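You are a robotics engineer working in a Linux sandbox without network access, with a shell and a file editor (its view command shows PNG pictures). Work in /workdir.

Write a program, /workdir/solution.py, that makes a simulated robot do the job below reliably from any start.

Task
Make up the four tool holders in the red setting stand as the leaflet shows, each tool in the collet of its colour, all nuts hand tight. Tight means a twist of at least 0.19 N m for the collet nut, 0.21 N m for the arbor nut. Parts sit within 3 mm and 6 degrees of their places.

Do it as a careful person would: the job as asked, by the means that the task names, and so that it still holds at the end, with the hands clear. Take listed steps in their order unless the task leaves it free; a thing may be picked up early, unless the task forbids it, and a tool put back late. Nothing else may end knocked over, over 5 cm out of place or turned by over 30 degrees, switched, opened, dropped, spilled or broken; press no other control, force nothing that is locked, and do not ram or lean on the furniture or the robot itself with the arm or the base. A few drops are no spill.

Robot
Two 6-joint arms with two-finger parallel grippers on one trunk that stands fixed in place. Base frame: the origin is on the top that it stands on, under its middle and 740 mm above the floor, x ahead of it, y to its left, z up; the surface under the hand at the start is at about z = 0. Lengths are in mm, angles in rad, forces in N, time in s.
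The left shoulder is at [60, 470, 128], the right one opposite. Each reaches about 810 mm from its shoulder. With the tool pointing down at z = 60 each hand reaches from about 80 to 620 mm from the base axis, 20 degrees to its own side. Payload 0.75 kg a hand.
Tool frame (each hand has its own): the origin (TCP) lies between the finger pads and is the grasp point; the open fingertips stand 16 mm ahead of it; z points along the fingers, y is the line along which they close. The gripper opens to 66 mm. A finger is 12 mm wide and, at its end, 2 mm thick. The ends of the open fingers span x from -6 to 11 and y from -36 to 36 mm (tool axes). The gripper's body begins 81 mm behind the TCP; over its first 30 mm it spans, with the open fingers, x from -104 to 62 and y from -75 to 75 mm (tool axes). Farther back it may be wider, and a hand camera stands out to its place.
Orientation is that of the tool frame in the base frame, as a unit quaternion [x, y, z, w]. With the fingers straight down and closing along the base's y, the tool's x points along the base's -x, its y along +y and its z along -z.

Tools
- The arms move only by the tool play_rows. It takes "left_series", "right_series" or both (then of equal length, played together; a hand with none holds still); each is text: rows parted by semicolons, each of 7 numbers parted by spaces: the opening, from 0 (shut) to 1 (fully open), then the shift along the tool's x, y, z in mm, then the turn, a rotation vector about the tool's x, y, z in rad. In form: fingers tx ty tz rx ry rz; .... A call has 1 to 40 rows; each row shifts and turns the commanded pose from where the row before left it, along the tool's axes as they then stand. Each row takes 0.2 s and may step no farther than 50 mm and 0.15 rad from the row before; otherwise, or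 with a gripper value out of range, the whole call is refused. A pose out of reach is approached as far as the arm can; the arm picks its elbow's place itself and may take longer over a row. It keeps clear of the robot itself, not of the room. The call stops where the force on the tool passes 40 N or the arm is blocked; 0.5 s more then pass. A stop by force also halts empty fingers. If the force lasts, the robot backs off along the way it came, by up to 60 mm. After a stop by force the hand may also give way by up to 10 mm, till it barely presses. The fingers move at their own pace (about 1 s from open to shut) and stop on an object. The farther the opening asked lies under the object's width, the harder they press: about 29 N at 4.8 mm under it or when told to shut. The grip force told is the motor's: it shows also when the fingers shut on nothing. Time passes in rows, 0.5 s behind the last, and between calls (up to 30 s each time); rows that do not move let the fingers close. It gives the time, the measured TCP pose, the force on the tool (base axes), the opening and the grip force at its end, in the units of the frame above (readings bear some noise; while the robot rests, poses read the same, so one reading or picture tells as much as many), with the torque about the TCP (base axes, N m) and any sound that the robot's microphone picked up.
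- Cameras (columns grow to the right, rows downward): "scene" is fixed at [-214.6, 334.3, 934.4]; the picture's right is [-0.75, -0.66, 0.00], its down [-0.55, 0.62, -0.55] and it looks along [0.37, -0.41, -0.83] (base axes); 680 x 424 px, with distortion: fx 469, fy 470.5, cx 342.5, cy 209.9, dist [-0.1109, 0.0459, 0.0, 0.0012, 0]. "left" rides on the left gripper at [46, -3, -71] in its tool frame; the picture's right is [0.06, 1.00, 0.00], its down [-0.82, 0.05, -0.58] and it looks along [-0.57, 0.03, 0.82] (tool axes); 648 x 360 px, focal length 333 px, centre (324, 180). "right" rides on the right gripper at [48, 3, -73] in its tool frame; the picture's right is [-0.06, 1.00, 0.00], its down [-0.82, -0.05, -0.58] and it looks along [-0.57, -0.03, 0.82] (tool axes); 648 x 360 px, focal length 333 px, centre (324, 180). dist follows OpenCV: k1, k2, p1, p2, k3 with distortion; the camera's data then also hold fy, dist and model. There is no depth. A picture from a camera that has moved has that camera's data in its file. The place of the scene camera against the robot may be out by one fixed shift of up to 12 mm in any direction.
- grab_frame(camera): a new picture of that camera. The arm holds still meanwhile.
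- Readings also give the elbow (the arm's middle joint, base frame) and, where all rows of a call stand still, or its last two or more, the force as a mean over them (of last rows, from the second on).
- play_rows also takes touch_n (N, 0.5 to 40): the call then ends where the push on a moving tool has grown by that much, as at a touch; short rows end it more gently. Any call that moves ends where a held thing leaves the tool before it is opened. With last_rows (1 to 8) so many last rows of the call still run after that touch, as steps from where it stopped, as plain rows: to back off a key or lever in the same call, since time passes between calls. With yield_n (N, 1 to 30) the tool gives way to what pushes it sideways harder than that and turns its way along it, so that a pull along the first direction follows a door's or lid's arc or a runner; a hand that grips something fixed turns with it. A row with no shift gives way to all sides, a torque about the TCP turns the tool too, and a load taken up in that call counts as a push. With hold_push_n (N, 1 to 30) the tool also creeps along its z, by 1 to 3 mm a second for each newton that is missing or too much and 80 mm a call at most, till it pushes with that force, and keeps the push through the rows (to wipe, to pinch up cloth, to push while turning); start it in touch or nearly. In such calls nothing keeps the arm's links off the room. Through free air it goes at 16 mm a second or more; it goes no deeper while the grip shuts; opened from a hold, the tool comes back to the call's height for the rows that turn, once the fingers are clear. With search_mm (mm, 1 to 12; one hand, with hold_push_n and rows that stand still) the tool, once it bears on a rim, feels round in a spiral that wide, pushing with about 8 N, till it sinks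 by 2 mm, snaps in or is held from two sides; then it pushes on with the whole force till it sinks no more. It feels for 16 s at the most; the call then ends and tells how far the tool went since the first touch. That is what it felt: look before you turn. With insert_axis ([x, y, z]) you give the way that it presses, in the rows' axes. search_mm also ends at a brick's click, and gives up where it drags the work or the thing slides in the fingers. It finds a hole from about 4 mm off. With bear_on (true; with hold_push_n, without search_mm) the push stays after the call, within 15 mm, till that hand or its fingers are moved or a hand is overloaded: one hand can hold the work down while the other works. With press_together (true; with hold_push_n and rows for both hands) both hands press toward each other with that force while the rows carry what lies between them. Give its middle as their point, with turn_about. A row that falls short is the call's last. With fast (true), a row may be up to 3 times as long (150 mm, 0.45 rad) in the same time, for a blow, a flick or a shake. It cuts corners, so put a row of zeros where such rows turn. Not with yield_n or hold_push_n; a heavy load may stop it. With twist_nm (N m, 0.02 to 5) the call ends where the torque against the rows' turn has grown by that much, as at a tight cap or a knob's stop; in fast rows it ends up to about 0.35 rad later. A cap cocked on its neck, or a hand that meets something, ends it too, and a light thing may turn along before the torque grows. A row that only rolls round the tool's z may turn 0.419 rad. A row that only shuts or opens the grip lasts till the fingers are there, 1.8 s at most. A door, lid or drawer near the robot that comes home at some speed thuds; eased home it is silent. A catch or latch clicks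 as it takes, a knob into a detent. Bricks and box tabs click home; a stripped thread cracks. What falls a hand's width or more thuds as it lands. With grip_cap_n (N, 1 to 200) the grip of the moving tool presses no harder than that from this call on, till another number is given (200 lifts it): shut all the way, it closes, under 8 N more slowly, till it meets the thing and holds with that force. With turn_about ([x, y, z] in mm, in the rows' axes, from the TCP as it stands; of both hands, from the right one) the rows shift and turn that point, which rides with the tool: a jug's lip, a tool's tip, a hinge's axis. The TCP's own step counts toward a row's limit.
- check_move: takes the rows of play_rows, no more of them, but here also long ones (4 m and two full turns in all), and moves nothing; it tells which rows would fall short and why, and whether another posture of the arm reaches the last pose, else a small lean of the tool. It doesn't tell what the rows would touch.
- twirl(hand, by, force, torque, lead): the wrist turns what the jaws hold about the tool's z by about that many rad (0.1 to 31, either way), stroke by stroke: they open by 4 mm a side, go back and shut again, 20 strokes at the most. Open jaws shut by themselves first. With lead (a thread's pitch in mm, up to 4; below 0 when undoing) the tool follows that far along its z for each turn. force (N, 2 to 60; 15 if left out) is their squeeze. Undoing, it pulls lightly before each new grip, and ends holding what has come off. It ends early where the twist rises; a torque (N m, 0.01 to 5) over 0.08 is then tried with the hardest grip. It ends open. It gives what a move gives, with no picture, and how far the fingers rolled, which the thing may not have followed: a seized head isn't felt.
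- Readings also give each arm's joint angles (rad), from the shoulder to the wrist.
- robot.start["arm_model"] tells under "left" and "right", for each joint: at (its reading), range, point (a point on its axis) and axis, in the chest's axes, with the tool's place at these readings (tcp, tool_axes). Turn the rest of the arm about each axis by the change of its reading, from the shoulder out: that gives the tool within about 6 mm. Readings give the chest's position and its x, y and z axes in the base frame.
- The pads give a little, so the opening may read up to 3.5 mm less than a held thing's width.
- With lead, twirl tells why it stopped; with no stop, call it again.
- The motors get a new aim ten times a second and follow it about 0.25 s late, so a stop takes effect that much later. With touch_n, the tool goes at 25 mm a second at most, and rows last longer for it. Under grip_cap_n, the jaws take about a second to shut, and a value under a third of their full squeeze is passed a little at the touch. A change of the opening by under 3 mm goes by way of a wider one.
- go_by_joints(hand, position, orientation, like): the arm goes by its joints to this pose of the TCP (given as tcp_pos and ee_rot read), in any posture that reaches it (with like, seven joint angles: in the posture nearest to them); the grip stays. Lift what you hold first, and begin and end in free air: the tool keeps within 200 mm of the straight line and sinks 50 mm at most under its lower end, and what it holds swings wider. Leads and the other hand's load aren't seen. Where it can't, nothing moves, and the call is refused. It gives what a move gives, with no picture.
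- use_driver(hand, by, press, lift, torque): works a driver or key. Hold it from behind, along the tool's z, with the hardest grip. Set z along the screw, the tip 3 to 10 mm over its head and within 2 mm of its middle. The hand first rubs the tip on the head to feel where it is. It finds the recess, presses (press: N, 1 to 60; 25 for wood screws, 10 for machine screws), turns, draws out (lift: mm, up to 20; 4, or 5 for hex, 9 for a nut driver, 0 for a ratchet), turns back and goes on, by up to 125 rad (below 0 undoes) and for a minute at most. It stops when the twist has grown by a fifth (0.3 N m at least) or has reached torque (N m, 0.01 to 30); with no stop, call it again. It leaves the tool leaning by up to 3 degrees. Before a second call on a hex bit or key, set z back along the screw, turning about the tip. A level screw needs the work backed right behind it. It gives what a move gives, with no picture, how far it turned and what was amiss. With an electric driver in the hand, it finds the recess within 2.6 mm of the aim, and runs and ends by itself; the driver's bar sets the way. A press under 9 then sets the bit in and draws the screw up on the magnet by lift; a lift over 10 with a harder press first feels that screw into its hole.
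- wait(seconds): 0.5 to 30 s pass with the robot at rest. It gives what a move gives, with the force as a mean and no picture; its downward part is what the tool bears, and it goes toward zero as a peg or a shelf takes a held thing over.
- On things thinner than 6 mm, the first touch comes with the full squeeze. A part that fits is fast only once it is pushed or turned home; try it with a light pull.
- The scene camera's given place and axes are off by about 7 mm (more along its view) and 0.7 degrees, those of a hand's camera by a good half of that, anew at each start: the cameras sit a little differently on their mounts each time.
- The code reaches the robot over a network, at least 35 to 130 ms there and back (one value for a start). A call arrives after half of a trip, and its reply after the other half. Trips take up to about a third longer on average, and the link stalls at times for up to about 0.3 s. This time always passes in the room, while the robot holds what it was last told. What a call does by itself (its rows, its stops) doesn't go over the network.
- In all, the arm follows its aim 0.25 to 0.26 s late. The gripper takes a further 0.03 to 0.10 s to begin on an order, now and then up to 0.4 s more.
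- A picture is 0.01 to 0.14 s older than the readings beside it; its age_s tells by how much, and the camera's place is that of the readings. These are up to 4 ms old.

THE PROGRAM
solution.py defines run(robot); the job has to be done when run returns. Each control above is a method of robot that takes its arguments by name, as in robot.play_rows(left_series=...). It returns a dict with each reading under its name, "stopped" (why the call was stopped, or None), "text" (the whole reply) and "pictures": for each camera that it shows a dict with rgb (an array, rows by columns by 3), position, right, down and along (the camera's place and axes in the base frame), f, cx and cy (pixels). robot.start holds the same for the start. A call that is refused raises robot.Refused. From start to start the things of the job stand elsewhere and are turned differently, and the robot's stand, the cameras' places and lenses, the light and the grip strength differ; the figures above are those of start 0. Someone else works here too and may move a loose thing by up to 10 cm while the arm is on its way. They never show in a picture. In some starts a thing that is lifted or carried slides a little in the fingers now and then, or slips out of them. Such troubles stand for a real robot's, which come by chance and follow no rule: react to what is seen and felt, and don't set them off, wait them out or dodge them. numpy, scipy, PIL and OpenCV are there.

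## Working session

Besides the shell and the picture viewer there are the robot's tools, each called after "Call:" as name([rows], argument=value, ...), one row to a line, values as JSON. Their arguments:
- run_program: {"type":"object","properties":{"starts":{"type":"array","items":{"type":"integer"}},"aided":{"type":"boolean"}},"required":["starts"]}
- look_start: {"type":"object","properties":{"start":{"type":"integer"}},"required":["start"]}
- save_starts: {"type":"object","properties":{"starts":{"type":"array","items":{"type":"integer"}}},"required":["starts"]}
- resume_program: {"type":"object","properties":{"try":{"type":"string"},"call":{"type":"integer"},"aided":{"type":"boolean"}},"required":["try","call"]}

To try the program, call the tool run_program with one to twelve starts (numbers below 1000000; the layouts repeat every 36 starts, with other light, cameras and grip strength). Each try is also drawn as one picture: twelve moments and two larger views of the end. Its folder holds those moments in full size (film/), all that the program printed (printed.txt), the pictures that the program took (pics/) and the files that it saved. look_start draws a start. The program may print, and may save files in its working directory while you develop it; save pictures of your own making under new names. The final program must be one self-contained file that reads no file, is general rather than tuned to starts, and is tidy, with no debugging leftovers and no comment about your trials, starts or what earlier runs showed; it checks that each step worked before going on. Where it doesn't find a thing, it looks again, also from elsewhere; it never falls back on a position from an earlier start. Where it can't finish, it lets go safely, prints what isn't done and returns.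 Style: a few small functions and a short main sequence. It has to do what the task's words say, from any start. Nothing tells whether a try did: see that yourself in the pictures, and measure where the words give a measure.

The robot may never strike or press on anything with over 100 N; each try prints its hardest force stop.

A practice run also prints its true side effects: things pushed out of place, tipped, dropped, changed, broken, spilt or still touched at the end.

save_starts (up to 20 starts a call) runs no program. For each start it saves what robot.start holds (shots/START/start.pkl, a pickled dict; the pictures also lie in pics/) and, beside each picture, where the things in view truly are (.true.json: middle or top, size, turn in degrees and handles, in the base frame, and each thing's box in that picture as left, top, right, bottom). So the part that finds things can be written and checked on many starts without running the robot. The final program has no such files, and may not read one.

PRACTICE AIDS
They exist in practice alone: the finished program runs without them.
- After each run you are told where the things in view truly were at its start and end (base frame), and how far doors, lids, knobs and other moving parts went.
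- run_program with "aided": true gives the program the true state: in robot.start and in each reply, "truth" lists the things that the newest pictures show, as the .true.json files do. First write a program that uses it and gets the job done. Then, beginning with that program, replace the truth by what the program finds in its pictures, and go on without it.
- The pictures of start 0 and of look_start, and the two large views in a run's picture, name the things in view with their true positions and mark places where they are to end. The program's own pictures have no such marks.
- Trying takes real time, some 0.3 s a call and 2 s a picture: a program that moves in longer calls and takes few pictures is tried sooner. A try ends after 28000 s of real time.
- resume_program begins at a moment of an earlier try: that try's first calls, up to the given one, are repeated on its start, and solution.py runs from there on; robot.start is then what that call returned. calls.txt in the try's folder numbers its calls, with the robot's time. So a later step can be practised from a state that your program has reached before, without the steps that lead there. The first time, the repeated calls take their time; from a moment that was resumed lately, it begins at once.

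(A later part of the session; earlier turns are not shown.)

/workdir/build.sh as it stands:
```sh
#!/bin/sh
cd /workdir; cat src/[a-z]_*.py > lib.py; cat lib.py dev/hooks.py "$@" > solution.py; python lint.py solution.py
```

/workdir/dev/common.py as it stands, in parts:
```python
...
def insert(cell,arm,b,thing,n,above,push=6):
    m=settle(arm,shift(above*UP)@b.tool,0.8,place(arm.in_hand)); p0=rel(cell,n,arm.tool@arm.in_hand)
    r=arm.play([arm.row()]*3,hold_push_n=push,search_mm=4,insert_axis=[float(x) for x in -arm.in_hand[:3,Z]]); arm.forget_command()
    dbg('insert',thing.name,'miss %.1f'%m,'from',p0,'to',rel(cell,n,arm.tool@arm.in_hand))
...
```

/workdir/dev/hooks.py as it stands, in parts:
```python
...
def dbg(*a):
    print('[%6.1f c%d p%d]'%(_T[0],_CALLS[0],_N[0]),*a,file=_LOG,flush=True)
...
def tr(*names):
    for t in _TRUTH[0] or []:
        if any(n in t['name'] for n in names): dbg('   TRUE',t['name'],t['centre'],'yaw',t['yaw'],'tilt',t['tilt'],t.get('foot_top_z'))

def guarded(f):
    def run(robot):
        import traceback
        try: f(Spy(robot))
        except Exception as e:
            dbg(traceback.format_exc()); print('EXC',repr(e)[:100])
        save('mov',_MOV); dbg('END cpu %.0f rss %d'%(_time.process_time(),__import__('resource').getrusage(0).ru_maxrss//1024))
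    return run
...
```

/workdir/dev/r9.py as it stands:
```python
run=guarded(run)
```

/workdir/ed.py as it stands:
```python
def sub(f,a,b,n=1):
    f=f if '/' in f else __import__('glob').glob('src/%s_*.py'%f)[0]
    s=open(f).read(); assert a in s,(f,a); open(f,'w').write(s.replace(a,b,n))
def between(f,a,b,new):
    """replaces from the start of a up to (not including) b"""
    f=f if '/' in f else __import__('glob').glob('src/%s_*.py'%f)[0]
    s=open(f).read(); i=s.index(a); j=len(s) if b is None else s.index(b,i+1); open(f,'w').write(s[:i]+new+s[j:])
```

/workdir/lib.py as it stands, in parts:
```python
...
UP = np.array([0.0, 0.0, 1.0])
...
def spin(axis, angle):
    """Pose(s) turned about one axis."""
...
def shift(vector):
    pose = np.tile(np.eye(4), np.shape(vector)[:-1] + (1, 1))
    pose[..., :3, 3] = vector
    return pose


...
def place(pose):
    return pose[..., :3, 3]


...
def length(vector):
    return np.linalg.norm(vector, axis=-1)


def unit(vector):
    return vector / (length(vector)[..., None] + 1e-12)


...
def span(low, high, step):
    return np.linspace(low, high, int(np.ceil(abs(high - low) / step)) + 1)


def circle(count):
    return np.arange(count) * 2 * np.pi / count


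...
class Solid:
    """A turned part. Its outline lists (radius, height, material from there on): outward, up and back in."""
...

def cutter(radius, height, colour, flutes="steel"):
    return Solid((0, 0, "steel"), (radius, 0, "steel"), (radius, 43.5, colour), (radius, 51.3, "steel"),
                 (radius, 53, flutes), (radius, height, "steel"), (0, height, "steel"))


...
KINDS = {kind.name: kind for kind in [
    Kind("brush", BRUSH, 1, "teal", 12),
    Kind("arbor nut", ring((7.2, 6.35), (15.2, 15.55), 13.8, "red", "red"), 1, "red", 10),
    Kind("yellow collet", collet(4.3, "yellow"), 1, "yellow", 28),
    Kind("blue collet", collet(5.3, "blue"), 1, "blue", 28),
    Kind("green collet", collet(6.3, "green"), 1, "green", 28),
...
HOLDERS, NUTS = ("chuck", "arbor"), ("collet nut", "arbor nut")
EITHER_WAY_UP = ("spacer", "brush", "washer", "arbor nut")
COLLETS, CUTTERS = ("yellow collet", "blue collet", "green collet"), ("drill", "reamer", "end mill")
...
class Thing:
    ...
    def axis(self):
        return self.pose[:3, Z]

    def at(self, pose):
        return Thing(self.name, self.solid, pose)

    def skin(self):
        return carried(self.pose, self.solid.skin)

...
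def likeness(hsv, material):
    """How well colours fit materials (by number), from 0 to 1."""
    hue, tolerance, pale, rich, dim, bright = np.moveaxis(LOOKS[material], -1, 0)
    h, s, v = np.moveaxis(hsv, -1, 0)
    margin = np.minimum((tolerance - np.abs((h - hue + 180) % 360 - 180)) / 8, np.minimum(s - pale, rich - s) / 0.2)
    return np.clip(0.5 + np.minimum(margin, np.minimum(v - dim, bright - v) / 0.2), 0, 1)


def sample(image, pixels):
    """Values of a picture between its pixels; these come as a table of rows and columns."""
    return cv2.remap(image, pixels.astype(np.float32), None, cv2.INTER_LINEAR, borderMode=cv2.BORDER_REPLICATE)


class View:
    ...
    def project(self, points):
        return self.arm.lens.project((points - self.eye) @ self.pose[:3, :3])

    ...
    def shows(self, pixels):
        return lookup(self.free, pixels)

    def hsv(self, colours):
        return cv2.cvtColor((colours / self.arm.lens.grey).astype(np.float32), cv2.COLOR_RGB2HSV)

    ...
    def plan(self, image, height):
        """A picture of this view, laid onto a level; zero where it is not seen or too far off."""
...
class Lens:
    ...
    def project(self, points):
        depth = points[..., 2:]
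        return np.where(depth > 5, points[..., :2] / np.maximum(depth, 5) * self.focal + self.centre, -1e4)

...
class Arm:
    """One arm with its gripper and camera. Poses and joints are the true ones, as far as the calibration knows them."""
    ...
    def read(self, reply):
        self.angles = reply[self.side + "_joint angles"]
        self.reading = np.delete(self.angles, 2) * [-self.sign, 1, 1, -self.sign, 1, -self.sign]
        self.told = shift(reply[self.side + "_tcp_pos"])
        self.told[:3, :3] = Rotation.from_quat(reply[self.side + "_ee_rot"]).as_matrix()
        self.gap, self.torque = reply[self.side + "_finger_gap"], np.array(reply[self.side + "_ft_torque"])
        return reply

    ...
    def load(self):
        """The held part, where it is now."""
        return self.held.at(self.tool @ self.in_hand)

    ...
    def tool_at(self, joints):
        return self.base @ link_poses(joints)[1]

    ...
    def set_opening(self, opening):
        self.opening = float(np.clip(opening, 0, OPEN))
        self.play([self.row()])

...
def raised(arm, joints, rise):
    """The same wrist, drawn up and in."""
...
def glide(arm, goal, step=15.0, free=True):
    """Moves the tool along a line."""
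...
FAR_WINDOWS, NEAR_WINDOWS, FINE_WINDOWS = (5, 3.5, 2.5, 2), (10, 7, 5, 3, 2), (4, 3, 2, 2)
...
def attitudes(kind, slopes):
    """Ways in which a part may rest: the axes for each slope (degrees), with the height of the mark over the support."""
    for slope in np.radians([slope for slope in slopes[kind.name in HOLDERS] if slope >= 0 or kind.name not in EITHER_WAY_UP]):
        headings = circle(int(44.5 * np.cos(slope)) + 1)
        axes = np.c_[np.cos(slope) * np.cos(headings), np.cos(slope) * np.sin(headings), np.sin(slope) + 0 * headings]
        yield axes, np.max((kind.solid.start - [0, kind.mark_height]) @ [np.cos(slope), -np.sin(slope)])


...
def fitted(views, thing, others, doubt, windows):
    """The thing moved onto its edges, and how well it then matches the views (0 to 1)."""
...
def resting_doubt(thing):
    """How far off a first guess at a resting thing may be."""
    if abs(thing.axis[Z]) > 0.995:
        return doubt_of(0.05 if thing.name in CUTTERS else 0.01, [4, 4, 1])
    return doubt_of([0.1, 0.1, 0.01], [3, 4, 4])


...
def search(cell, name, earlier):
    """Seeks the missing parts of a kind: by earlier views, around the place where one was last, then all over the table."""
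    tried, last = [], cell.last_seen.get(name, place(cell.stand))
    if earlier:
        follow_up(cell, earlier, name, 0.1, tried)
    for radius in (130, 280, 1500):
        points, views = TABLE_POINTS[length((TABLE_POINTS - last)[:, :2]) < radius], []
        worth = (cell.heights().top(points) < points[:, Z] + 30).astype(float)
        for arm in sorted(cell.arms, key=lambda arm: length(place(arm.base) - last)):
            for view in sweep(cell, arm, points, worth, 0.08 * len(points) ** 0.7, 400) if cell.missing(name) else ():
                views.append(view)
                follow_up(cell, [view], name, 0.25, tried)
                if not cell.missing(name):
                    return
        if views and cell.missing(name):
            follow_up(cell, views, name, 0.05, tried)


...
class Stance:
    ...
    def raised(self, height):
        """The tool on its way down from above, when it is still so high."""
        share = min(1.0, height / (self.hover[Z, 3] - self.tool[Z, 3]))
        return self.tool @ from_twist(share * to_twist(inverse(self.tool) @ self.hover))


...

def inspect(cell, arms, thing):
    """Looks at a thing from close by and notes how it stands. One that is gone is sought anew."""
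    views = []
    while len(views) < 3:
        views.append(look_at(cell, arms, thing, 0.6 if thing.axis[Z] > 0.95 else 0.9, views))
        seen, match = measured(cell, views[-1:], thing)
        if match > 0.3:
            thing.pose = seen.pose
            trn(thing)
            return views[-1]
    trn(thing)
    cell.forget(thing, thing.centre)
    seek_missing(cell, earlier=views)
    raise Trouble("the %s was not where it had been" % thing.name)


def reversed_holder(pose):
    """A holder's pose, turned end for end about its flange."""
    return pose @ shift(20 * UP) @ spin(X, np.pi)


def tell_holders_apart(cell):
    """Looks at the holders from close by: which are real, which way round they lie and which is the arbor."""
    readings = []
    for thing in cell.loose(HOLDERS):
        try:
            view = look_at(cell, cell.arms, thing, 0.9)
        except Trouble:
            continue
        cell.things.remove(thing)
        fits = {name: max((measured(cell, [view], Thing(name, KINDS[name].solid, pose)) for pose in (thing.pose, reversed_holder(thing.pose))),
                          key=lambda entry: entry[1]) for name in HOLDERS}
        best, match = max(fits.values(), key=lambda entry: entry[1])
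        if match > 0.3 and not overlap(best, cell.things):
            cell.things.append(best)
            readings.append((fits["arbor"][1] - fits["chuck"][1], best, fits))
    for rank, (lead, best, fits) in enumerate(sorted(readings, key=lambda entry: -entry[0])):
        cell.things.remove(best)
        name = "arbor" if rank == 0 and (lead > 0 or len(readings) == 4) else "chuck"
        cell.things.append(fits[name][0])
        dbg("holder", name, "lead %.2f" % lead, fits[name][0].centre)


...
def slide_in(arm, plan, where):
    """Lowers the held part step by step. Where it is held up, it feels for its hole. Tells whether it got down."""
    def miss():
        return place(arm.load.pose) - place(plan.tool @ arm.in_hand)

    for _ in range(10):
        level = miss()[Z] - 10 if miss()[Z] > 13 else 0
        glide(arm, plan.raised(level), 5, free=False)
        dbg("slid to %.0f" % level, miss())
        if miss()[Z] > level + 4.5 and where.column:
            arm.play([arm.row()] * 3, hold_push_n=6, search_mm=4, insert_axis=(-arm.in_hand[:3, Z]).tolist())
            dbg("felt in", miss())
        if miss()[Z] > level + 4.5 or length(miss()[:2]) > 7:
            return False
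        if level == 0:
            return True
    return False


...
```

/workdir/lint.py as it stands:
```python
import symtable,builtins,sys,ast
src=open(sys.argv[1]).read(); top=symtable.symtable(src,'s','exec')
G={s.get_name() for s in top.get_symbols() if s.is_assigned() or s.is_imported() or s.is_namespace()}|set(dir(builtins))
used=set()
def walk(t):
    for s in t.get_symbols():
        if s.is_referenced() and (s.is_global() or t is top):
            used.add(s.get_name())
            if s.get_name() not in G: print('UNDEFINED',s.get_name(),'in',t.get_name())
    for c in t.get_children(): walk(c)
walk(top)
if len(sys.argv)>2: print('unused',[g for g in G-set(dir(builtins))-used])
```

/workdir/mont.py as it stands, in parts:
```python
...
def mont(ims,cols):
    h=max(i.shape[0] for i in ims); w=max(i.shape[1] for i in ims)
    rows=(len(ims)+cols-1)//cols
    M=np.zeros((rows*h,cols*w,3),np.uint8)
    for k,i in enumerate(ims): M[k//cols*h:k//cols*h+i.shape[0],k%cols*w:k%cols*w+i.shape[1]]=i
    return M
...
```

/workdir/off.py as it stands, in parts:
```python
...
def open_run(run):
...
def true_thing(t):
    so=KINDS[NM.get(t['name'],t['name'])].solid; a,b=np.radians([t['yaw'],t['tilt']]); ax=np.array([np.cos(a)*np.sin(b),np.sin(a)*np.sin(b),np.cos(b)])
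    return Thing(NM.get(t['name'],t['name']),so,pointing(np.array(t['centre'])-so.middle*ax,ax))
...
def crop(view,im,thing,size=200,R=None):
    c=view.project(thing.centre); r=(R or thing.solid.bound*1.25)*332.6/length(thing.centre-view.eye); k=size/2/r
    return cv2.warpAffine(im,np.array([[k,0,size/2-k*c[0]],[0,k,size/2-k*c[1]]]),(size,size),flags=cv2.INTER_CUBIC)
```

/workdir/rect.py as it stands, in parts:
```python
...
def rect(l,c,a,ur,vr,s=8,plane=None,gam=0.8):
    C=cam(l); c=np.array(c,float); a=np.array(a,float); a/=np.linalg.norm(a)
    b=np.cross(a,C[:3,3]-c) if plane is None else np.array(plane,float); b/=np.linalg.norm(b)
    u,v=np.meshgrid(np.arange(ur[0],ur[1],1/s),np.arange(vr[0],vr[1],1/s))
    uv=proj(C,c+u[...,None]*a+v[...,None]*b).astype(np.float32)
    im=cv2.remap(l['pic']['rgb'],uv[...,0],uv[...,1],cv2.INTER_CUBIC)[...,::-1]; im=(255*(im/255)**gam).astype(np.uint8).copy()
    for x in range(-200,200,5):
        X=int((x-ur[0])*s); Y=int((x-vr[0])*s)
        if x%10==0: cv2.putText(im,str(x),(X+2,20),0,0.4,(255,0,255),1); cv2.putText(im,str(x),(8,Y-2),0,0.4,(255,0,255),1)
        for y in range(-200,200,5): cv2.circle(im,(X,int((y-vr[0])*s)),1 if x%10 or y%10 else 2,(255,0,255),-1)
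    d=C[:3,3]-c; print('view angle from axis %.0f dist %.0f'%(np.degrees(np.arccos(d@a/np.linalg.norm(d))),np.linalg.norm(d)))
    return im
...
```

View /workdir/tmp/a.png

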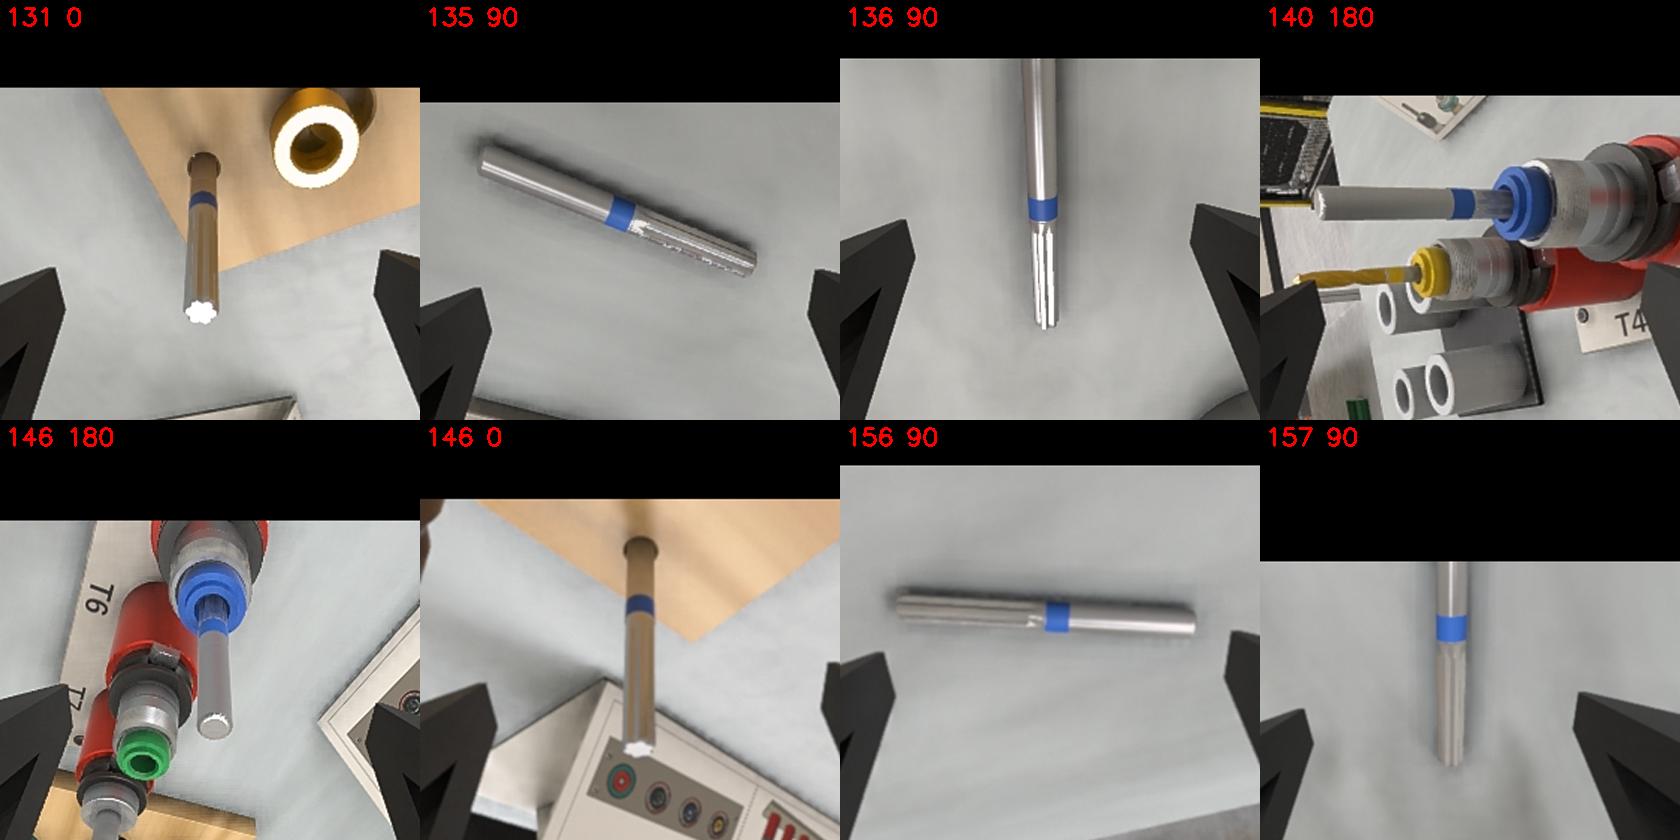

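```bash
cd /workdir && sed -n 1,99p src/b_solids.py; cat src/g_find.py | sed -n 1,30p; grep -l -E "TRUE (drill|reamer|end mill).*tilt (8|9)[0-9] " runs/*/log.txt
```

```text
# ---------------------------------------------------------------- shapes

# Look of each material: hue and its tolerance (degrees), range of saturation, range of brightness (table = 1).
MATERIALS = {
    "any": (0, 999, -1, 9, -1, 99),
    "steel": (0, 999, -1, 9, -1, 99),
    "dark": (0, 999, -1, 9, -1, 0.55),
    "white": (0, 999, -1, 0.2, 0.6, 99),
    "red": (4, 14, 0.45, 9, 0.15, 99),
    "wood": (32, 10, 0.22, 0.6, 0.5, 99),
    "yellow": (51, 14, 0.45, 9, 0.45, 99),
    "brass": (40, 15, 0.5, 9, 0.2, 99),
    "green": (115, 45, 0.28, 9, 0.15, 99),
    "teal": (180, 14, 0.25, 9, 0.15, 99),
    "blue": (224, 18, 0.3, 9, 0.15, 99),
}
NAMES = list(MATERIALS)
LOOKS = np.array(list(MATERIALS.values()), np.float32)


class Solid:
    """A turned part. Its outline lists (radius, height, material from there on): outward, up and back in."""

    def __init__(self, *outline):
        self.start = np.array([corner[:2] for corner in outline], float)
        step = np.roll(self.start, -1, 0) - self.start
        self.size = length(step)
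        self.way = unit(step)
        self.normal = self.way[:, ::-1] * [1, -1]
        self.offset = (self.normal * self.start).sum(1)
        self.material = np.array([NAMES.index(corner[2]) for corner in outline])
        self.radius, self.top = self.start.max(0)
        self.bottom = self.start[:, 1].min()
        self.middle = (self.top + self.bottom) / 2
        self.bound = np.hypot(self.radius, self.top - self.middle)
        self.skin = self.surface(2.0)

    def surface(self, step):
        """Points spread over the surface."""
        rings = np.vstack([a + span(0, size, step)[:, None] * way for a, way, size in zip(self.start, self.way, self.size)])
        points = [(r * np.cos(a), r * np.sin(a), h) for r, h in rings for a in circle(int(2 * np.pi * r / step) + 1)]
        return np.array(points)

    def holds(self, points):
        """Whether points lie well inside the material."""
        inside = cv2.erode(cv2.fillPoly(np.zeros((200, 64), np.uint8), [np.round(self.start + [0, 80]).astype(np.int32)], 1), np.ones((5, 5)))
        return inside[np.clip(points[:, Z] + 80.5, 0, 199).astype(int), np.minimum(length(points[:, :2]) + 0.5, 63).astype(int)] > 0

    def cast(self, eye, rays):
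        """Distance to the surface along unit rays (infinite for a miss) and the stretch of the outline that is hit."""
        out, up = self.normal.T
        a, b, c = (rays[:, :2] ** 2).sum(1)[:, None], rays[:, :2] @ eye[:2, None], eye[:2] @ eye[:2]
        u, v = self.offset - up * eye[2], up * rays[:, 2:]
        root = out ** 2 * (b * b - a * c) + 2 * b * u * v + a * u * u + c * v * v
        reach = -(out ** 2 * b + u * v + out * np.sqrt(np.abs(root))) / (out ** 2 * a - v * v + 1e-15)
        r = np.sqrt(np.abs(a * reach ** 2 + 2 * b * reach + c)) - self.start[:, 0]
        h = eye[2] + reach * rays[:, 2:] - self.start[:, 1]
        along = r * self.way[:, 0] + h * self.way[:, 1]
        hit = (root >= -1e-9) & (reach > 0) & (np.abs(r * out + h * up) < 0.01) & (along >= 0) & (along <= self.size)
        reach = np.where(hit, reach, np.inf)
        return reach.min(1), reach.argmin(1)

    def edges(self, eye, step):
        """Points on rims and contours as seen from the eye, their tangents and the two stretches that meet there."""
        points, tangents, stretches = [], [], []
        for i, ((r, h), (out, up), way) in enumerate(zip(self.start, self.normal, self.way)):
            if r > 0:
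                a = circle(int(np.clip(2 * np.pi * r / step, 12, 64)))
                points.append(np.c_[r * np.cos(a), r * np.sin(a), h + 0 * a])
                tangents.append(np.c_[-np.sin(a), np.cos(a), 0 * a])
                stretches.append(np.tile([i, (i - 1) % len(self.start)], (len(a), 1)))
            cosine = (self.offset[i] - up * eye[2]) / (out * length(eye[:2]) + 1e-9)
            if out > 0.3 and abs(cosine) < 1:
                count = int(np.clip(self.size[i] / step, 1, 16))
                line = self.start[i] + (np.arange(count)[:, None] + 0.5) / count * self.size[i] * way
                for a in np.arctan2(eye[1], eye[0]) + np.array([-1, 1]) * np.arccos(cosine):
                    points.append(line[:, [0, 0, 1]] * [np.cos(a), np.sin(a), 1])
                    tangents.append(np.tile(way[[0, 0, 1]] * [np.cos(a), np.sin(a), 1], (count, 1)))
                    stretches.append(np.full((count, 2), i))
        return np.vstack(points), np.vstack(tangents), np.vstack(stretches)


def ring(inner, outer, height, wall, face):
    """A ring; its radii are given at the bottom and at the top."""
    return Solid((inner[0], 0, face), (outer[0], 0, wall), (outer[1], height, face), (inner[1], height, wall))


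def holder(*nose):
    """A steep-taper holder; its origin lies on the face of the flange that rests on the pot."""
    return Solid((0, -70, "steel"), (4, -70, "steel"), (5.5, -67, "steel"), (5.5, -63, "steel"), (3.5, -61, "steel"),
                 (3.5, -53, "steel"), (8, -53, "steel"), (16.1, 0, "dark"), (22.75, 0, "dark"), (22.75, 19.9, "dark"),
                 *[(r, h, "steel") for r, h in nose])


def collet(bore, colour):
    return Solid((bore, 0, "steel"), (9.3, 0, "steel"), (12.3, 21, colour), (12.5, 21, colour), (12.5, 30.8, colour),
                 (9.8, 30.8, colour), (9.5, 33.8, colour), (bore + 1.1, 33.8, colour), (bore, 32.5, colour), (bore, 21, "steel"))


# ---------------------------------------------------------------- finding the fixtures

BOARD_TOP = 24.0
BOARD_SIZE = np.array([260.0, 244.0])
TOOL_HOLES = np.array([[108.0, y, 8] for y in (-72, 0, 72)])
LEAFLET_LEAN, LEAFLET_WIDTH, LEAFLET_HEIGHT = np.radians(30), 420.0, 268.0


def slab(pose, low, high, top):
    return carried(pose, grid(span(low[X], high[X], 3), span(low[Y], high[Y], 3), [top]))


def printed_points(views):
    """Places of the small features that several views share beyond the stand."""
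    sift, features, points = cv2.SIFT_create(600), [], [np.zeros((0, 3))]
    for view in views:
        beyond = view.on_level(np.dstack(np.indices((HEIGHT, WIDTH))[::-1]), 0)[..., X] > 420
        keys, looks = sift.detectAndCompute(cv2.cvtColor(view.rgb, cv2.COLOR_RGB2GRAY), (beyond & view.free).astype(np.uint8))
        if len(keys) < 20:
            continue
        rays, looks = view.rays(np.array([key.pt for key in keys])), unit(looks)
        for eye, other_rays, other_looks in features:
            alike = looks @ other_looks.T
            match = alike.argmax(1)
            mutual = (alike.argmax(0)[match] == np.arange(len(match))) & (alike.max(1) > 0.85)
            own, other = rays[mutual], other_rays[match[mutual]]
            normal = np.cross(own, other)
            reach = (np.cross(eye - view.eye, other) * normal).sum(1) / (length(normal) ** 2 + 1e-12)
            meet = (np.abs(unit(normal) @ (eye - view.eye)) < 2) & (length(normal) > 0.15) & (reach > 50)
            points.append((view.eye + reach[:, None] * own)[meet])
runs/023_start14/log.txt
runs/023_start9/log.txt
runs/026_start18/log.txt
runs/026_start9/log.txt
```

```bash
cd /workdir && cat > tmp/e66.py <<'E'
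import sys; sys.path.insert(0,'.')
from ed import *
sub('h','''    for slope in np.radians([slope for slope in slopes[kind.name in HOLDERS] if slope >= 0 or kind.name not in EITHER_WAY_UP]):
''','''    lowest = 0 if kind.name in EITHER_WAY_UP else -30 if kind.name in CUTTERS else -90
    for slope in np.radians([slope for slope in slopes[kind.name in HOLDERS] if slope >= lowest]):
''')
sub('h','''cell.last_seen.get(name, place(cell.stand))''','''cell.last_seen.get(name, place(cell.stand if name in HOLDERS + COLLETS else cell.board))''')
sub('j','''def inspect(cell, arms, thing):''','''def end_for_end(thing):
    """A thing turned about its mark, so that it points the other way."""
    return thing.at(thing.pose @ shift(2 * KINDS[thing.name].mark_height * UP) @ spin(X, np.pi))


def cutter_merit(view, cutter):
    """How clearly a view shows a lying cutter's shank, band and flutes in this order, wherever along its axis."""
    side, solid, turns = unit(np.cross(cutter.axis, view.eye - cutter.mark)), cutter.solid, span(-0.9, 0.9, 0.2)[:, None]
    heights, facing = span(-15, solid.top + 15, 0.5), np.sin(turns) * side + np.cos(turns) * np.cross(side, cutter.axis)
    strip = sample(view.rgb, view.project(place(cutter.pose) + heights[:, None, None] * cutter.axis + solid.radius * facing)).astype(float)
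    steps = np.interp(span(-12, 12, 0.5)[:, None] + [0, *BAND, solid.top], heights[2:-2], length(strip[4:] - strip[:-4]).mean(1))
    fluted = likeness(view.hsv(strip), solid.material[-3]).mean(1) * (np.abs(heights - 47) < 40) * np.sign(heights - 47)
    return np.log(steps + 5).sum(1).max() + 20 * fluted.mean()


def inspect(cell, arms, thing):''')
sub('j','''        if match > 0.3:
            thing.pose = seen.pose
''','''        if match > 0.3:
            if thing.name in CUTTERS and abs(seen.axis[Z]) < 0.7:
                dbg("merit %.2f reversed %.2f" % (cutter_merit(views[-1], seen), cutter_merit(views[-1], end_for_end(seen))))
                seen = max(seen, end_for_end(seen), key=lambda option: cutter_merit(views[-1], option))
            thing.pose = seen.pose
''')
between('j','def reversed_holder(pose):','def tell_holders_apart','')
sub('j','''(thing.pose, reversed_holder(thing.pose))''','''(thing.pose, end_for_end(thing).pose)''')
sub('b','''def cutter(radius, height, colour, flutes="steel"):
    return Solid((0, 0, "steel"), (radius, 0, "steel"), (radius, 43.5, colour), (radius, 51.3, "steel"),''','''BAND = 43.5, 51.3


def cutter(radius, height, colour, flutes="steel"):
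    """A cutter: its shank, a coloured band and the flutes."""
    return Solid((0, 0, "steel"), (radius, 0, "steel"), (radius, BAND[0], colour), (radius, BAND[1], "steel"),''')
sub('j','''        glide(arm, plan.raised(level), 5, free=False)
        dbg("slid to %.0f" % level, miss())
        if miss()[Z] > level + 4.5 and where.column:''','''        limit = 8 if level == 0 and arm.held.name in COLLETS + CUTTERS else level + 4.5
        glide(arm, plan.raised(level), 5, free=False)
        dbg("slid to %.0f" % level, miss())
        if miss()[Z] > limit and where.column:''')
sub('j','''        if miss()[Z] > level + 4.5 or length''','''        if miss()[Z] > limit or length''')
E
cat ed.py; python tmp/e66.py; grep -n -A3 "^def inspect" src/j_work.py | head; grep -n -B4 "^def tell_holders" src/j_work.py; ./build.sh dev/r9.py
cat > t61.py <<'E'
from off import *
import lib,sys
lib.dbg=lambda *a:None
ims=[]
for run in sys.argv[1:]:
    cell,views=open_run(run)
    for v in views[30:]:
        for T in v.info['truth'] or []:
            if T['name'] in CUTTERS and abs(T['tilt']-90)<25 and T['centre'][2]<40 and not v.info['held']:
                t=true_thing(T)
                if length(t.centre-v.eye)>330 or not v.shows(v.project(t.skin()[::50])).all(): continue
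                best=None
                for a in (0,np.pi/2):
                  for b in (0,np.pi):
                    t2=t.at(shift(t.centre)@spin(Z,a+b)@shift(-t.centre)@t.pose)
                    s,m=fitted([v],t2,[],resting_doubt(t2),NEAR_WINDOWS)
                    if best is None or m>best[1]: best=s,m
                s,m=best
                if m<0.25: continue
                A,B=cutter_merit(v,s),cutter_merit(v,end_for_end(s)); w=s if A>B else end_for_end(s)
                print(run,v.n,T['name'],'match %.2f merit %.2f rev %.2f'%(m,A,B),'dist %.0f'%length(t.centre-v.eye))
                im=v.rgb[...,::-1].copy(); cv2.circle(im,tuple(map(int,v.project(place(w.pose)+(w.solid.top+8)*w.axis))),3,(0,0,255),-1)
                im=crop(v,im,s,300,70); cv2.putText(im,'%d %.1f'%(v.n,abs(A-B)),(5,25),0,0.8,(0,0,255),2); ims.append(im)
cv2.imwrite('tmp/a.png',mont(ims,6))
E
python t61.py 023_start14 023_start9 026_start18 026_start9
```

```text
def sub(f,a,b,n=1):
    f=f if '/' in f else __import__('glob').glob('src/%s_*.py'%f)[0]
    s=open(f).read(); assert a in s,(f,a); open(f,'w').write(s.replace(a,b,n))
def between(f,a,b,new):
    """replaces from the start of a up to (not including) b"""
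    f=f if '/' in f else __import__('glob').glob('src/%s_*.py'%f)[0]
    s=open(f).read(); i=s.index(a); j=len(s) if b is None else s.index(b,i+1); open(f,'w').write(s[:i]+new+s[j:])
30:def inspect(cell, arms, thing):
31-    """Looks at a thing from close by and notes how it stands. One that is gone is sought anew."""
32-    views = []
33-    while len(views) < 3:
45-    seek_missing(cell, earlier=views)
46-    raise Trouble("the %s was not where it had been" % thing.name)
47-
48-
49:def tell_holders_apart(cell):
UNDEFINED self in top
UNDEFINED self in top
UNDEFINED points in top
023_start14 103 drill match 0.48 merit 13.93 rev 13.86 dist 317
023_start14 105 drill match 0.53 merit 19.66 rev 12.69 dist 281
023_start14 106 drill match 0.51 merit 20.05 rev 12.28 dist 274
023_start14 108 drill match 0.71 merit 20.98 rev 12.20 dist 143
023_start14 111 drill match 0.45 merit 19.47 rev 11.63 dist 274
023_start14 112 drill match 0.53 merit 19.29 rev 12.72 dist 275
023_start14 114 drill match 0.69 merit 21.01 rev 12.26 dist 141
023_start14 117 drill match 0.52 merit 19.92 rev 11.60 dist 278
023_start14 120 drill match 0.69 merit 20.24 rev 11.20 dist 140
023_start9 171 drill match 0.43 merit 19.84 rev 14.30 dist 277
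023_start9 172 drill match 0.52 merit 21.26 rev 12.51 dist 285
023_start9 173 drill match 0.52 merit 19.71 rev 13.53 dist 226
023_start9 175 drill match 0.45 merit 21.45 rev 12.72 dist 249
023_start9 176 drill match 0.53 merit 20.05 rev 13.23 dist 283
023_start9 177 drill match 0.52 merit 20.43 rev 13.43 dist 273
023_start9 178 drill match 0.46 merit 20.17 rev 13.33 dist 184
023_start9 179 drill match 0.42 merit 19.91 rev 13.33 dist 183
023_start9 180 drill match 0.49 merit 20.28 rev 12.61 dist 183
023_start9 181 drill match 0.50 merit 20.49 rev 13.06 dist 182
023_start9 182 drill match 0.49 merit 20.70 rev 13.10 dist 182
023_start9 183 drill match 0.49 merit 20.53 rev 12.86 dist 182
023_start9 184 drill match 0.44 merit 20.00 rev 13.23 dist 183
023_start9 185 drill match 0.45 merit 20.69 rev 13.13 dist 182
026_start18 121 drill match 0.47 merit 19.45 rev 11.89 dist 199
026_start18 122 drill match 0.76 merit 20.44 rev 10.84 dist 204
026_start18 125 drill match 0.46 merit 18.80 rev 11.28 dist 278
026_start18 127 drill match 0.66 merit 22.42 rev 12.58 dist 155
026_start9 152 reamer match 0.44 merit 15.22 rev 14.74 dist 327
026_start9 154 reamer match 0.60 merit 15.37 rev 13.55 dist 288
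026_start9 155 reamer match 0.49 merit 16.49 rev 14.72 dist 274
026_start9 156 reamer match 0.60 merit 16.20 rev 14.02 dist 183
026_start9 157 reamer match 0.53 merit 14.30 rev 13.00 dist 144
```

View /workdir/tmp/a.png

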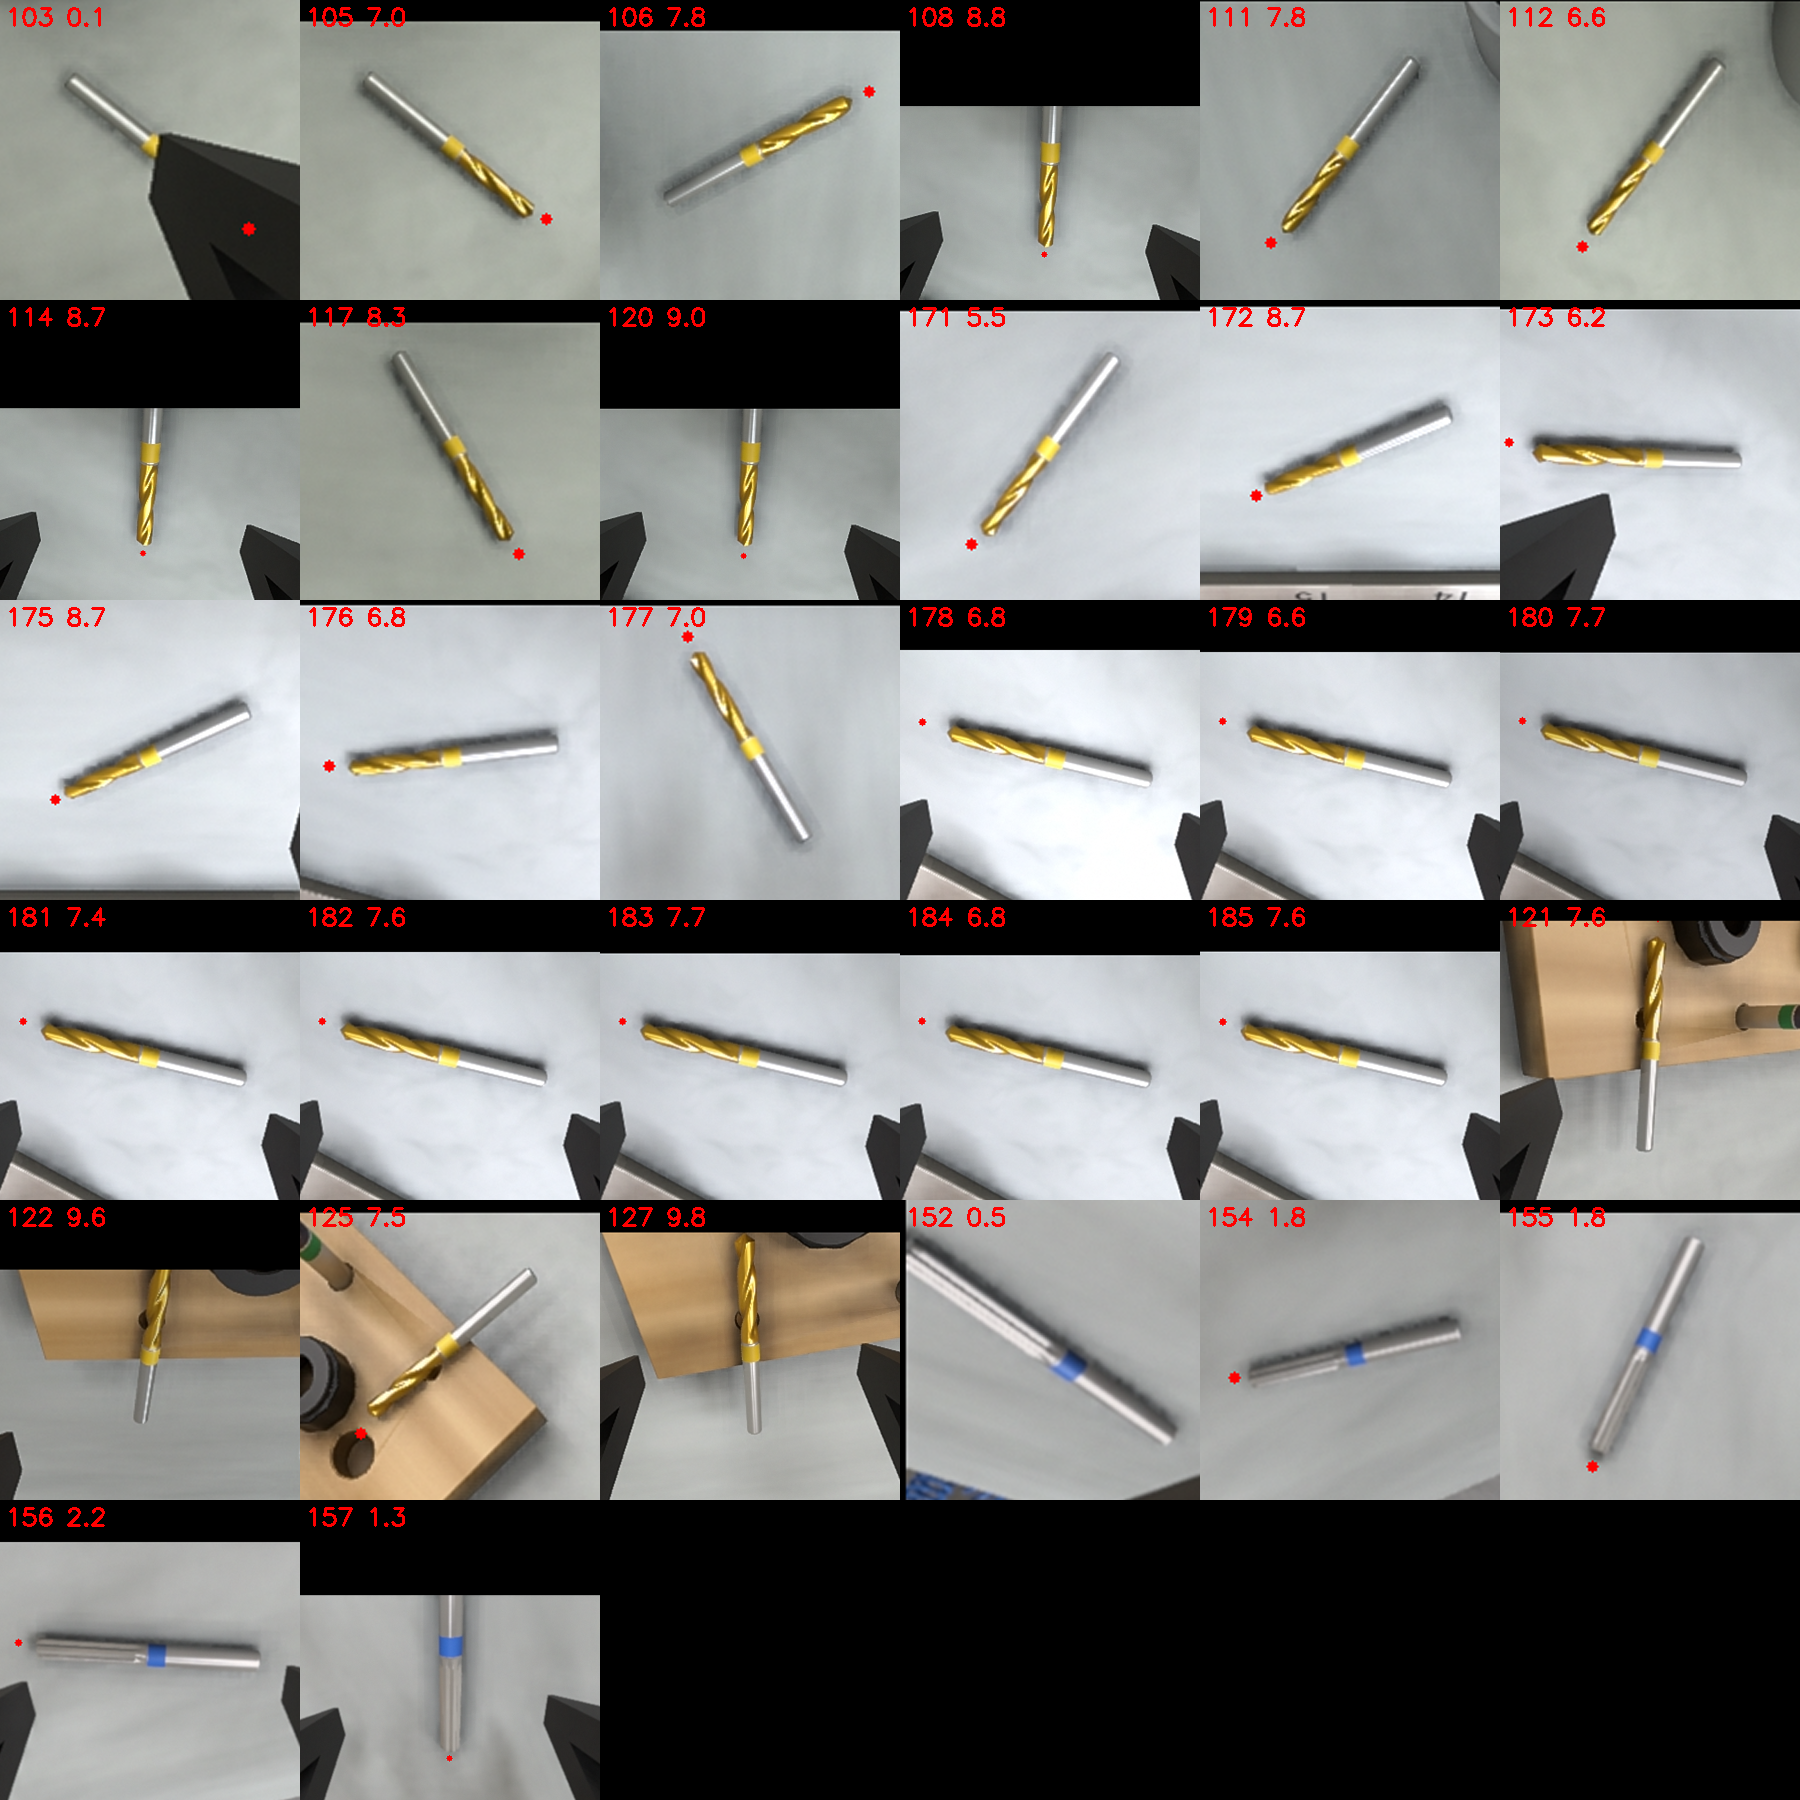

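```bash
cd /workdir && cat > dev/r10.py <<'E'
_START=int(_os.getcwd().split('start')[-1]) if 'start' in _os.getcwd() else 0
_DROPS={20:['reamer'],21:['end mill'],22:['collet nut'],23:['spacer'],24:['brush'],26:['washer'],27:['arbor nut'],28:['blue collet'],30:['collet nut','reamer'],31:['green collet','arbor nut']}.get(_START,[])
_rng=np.random.default_rng(_START)
_f2=Arm.follow
def follow2(s,path,free=True,**kw):
    if s.held is not None and s.held.name in _DROPS and len(path)>7 and free and length(np.diff(place(s.tool_at(np.array(path)[[0,-1]])),axis=0))[0]>100:
        _DROPS.remove(s.held.name); k=max(1,int(len(path)*_rng.uniform(0.05,0.9))); _f2(s,path[:k])
        dbg('INJECTED DROP',s.held.name,s.load.centre); s.set_opening(s.gap+14); s.set_opening(0); return False
    return _f2(s,path,free,**kw)
Arm.follow=follow2
run=guarded(run)
E
cat > summ.py <<'E'
import sys,glob,re,collections
Z={'collet chuck':77,'brush arbor':91,'yellow collet':135,'blue collet':135,'green collet':135,'drill':166,'reamer':168,'end mill':160,'collet nut':142,'spacer sleeve':126,'deburring brush':141,'brush washer':152,'arbor nut':164}
for d in sorted(glob.glob('runs/%s_start*'%sys.argv[1]),key=lambda d:int(d.split('start')[1])):
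    L=open(d+'/log.txt').read().split('\n'); bad=[]; true=None; done=0; tr=collections.Counter(); tw=[]
    for l in L:
        if 'TRUE' in l: true=l
        if '] DONE' in l:
            done+=1
            m=true and re.search(r'TRUE (.*) \[(.*), (.*), (.*)\] yaw \S+ tilt (\d+)',true)
            if m and (min(int(m[5]),180-int(m[5]) if m[1] in('spacer sleeve','deburring brush','brush washer','arbor nut') else 999)>3 or abs(float(m[4])-Z[m[1]])>1.5): bad.append(m[0])
            elif m and int(m[5])>90: bad.append('flipped '+m[1])
        if 'TROUBLE' in l: tr[l.split('TROUBLE ')[1]]+=1
        for k in ('INJECTED DROP','SEARCH','not in','felt in','Traceback','gone','left the tool'):
            if k in l: tr[k]+=1
        if '] tighten' in l: tw.append(max(map(float,l.split('[')[2].split(']')[0].split())))
    print(d[5:],'done',done,L[-2].split(']')[0][1:],L[-2].split('END')[-1][:30],'BAD' if bad else '',bad or '',dict(tr),'tw',tw)
E
python summ.py 026; ./build.sh dev/r10.py
```

```text
026_start9 done 17 1938.5 c1898 p234  cpu 213   {'SEARCH': 3, 'the reamer cannot be given as it is held': 1, 'the reamer was not where it had been': 1, 'felt in': 4} tw [0.71, 0.52, 0.48, 0.46]
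026_start18 done 17 1873.0 c1845 p191  cpu 162 BAD ['TRUE reamer [296.0, 23.0, 168.0] yaw -105.0 tilt 180'] {'SEARCH': 2, 'not in': 6, 'felt in': 7, 'the drill cannot be given as it is held': 1, 'the drill was not where it had been': 1, 'the right arm cannot reach': 1} tw [0.52, 0.56, 0.78, 0.49]
026_start19 done 17 1775.9 c1738 p205  cpu 180 BAD ['TRUE arbor nut [229.0, -485.0, 88.0] yaw -84.0 tilt 0'] {'SEARCH': 3, 'the arbor does not show from above': 5, 'the arbor has slipped out': 1, 'left the tool': 1, 'the left arm was stopped on its way': 1, 'felt in': 1, 'the right arm cannot reach': 1} tw [0.54, 0.71, 0.58, 0.46]
UNDEFINED self in top
UNDEFINED self in top
UNDEFINED points in top
```

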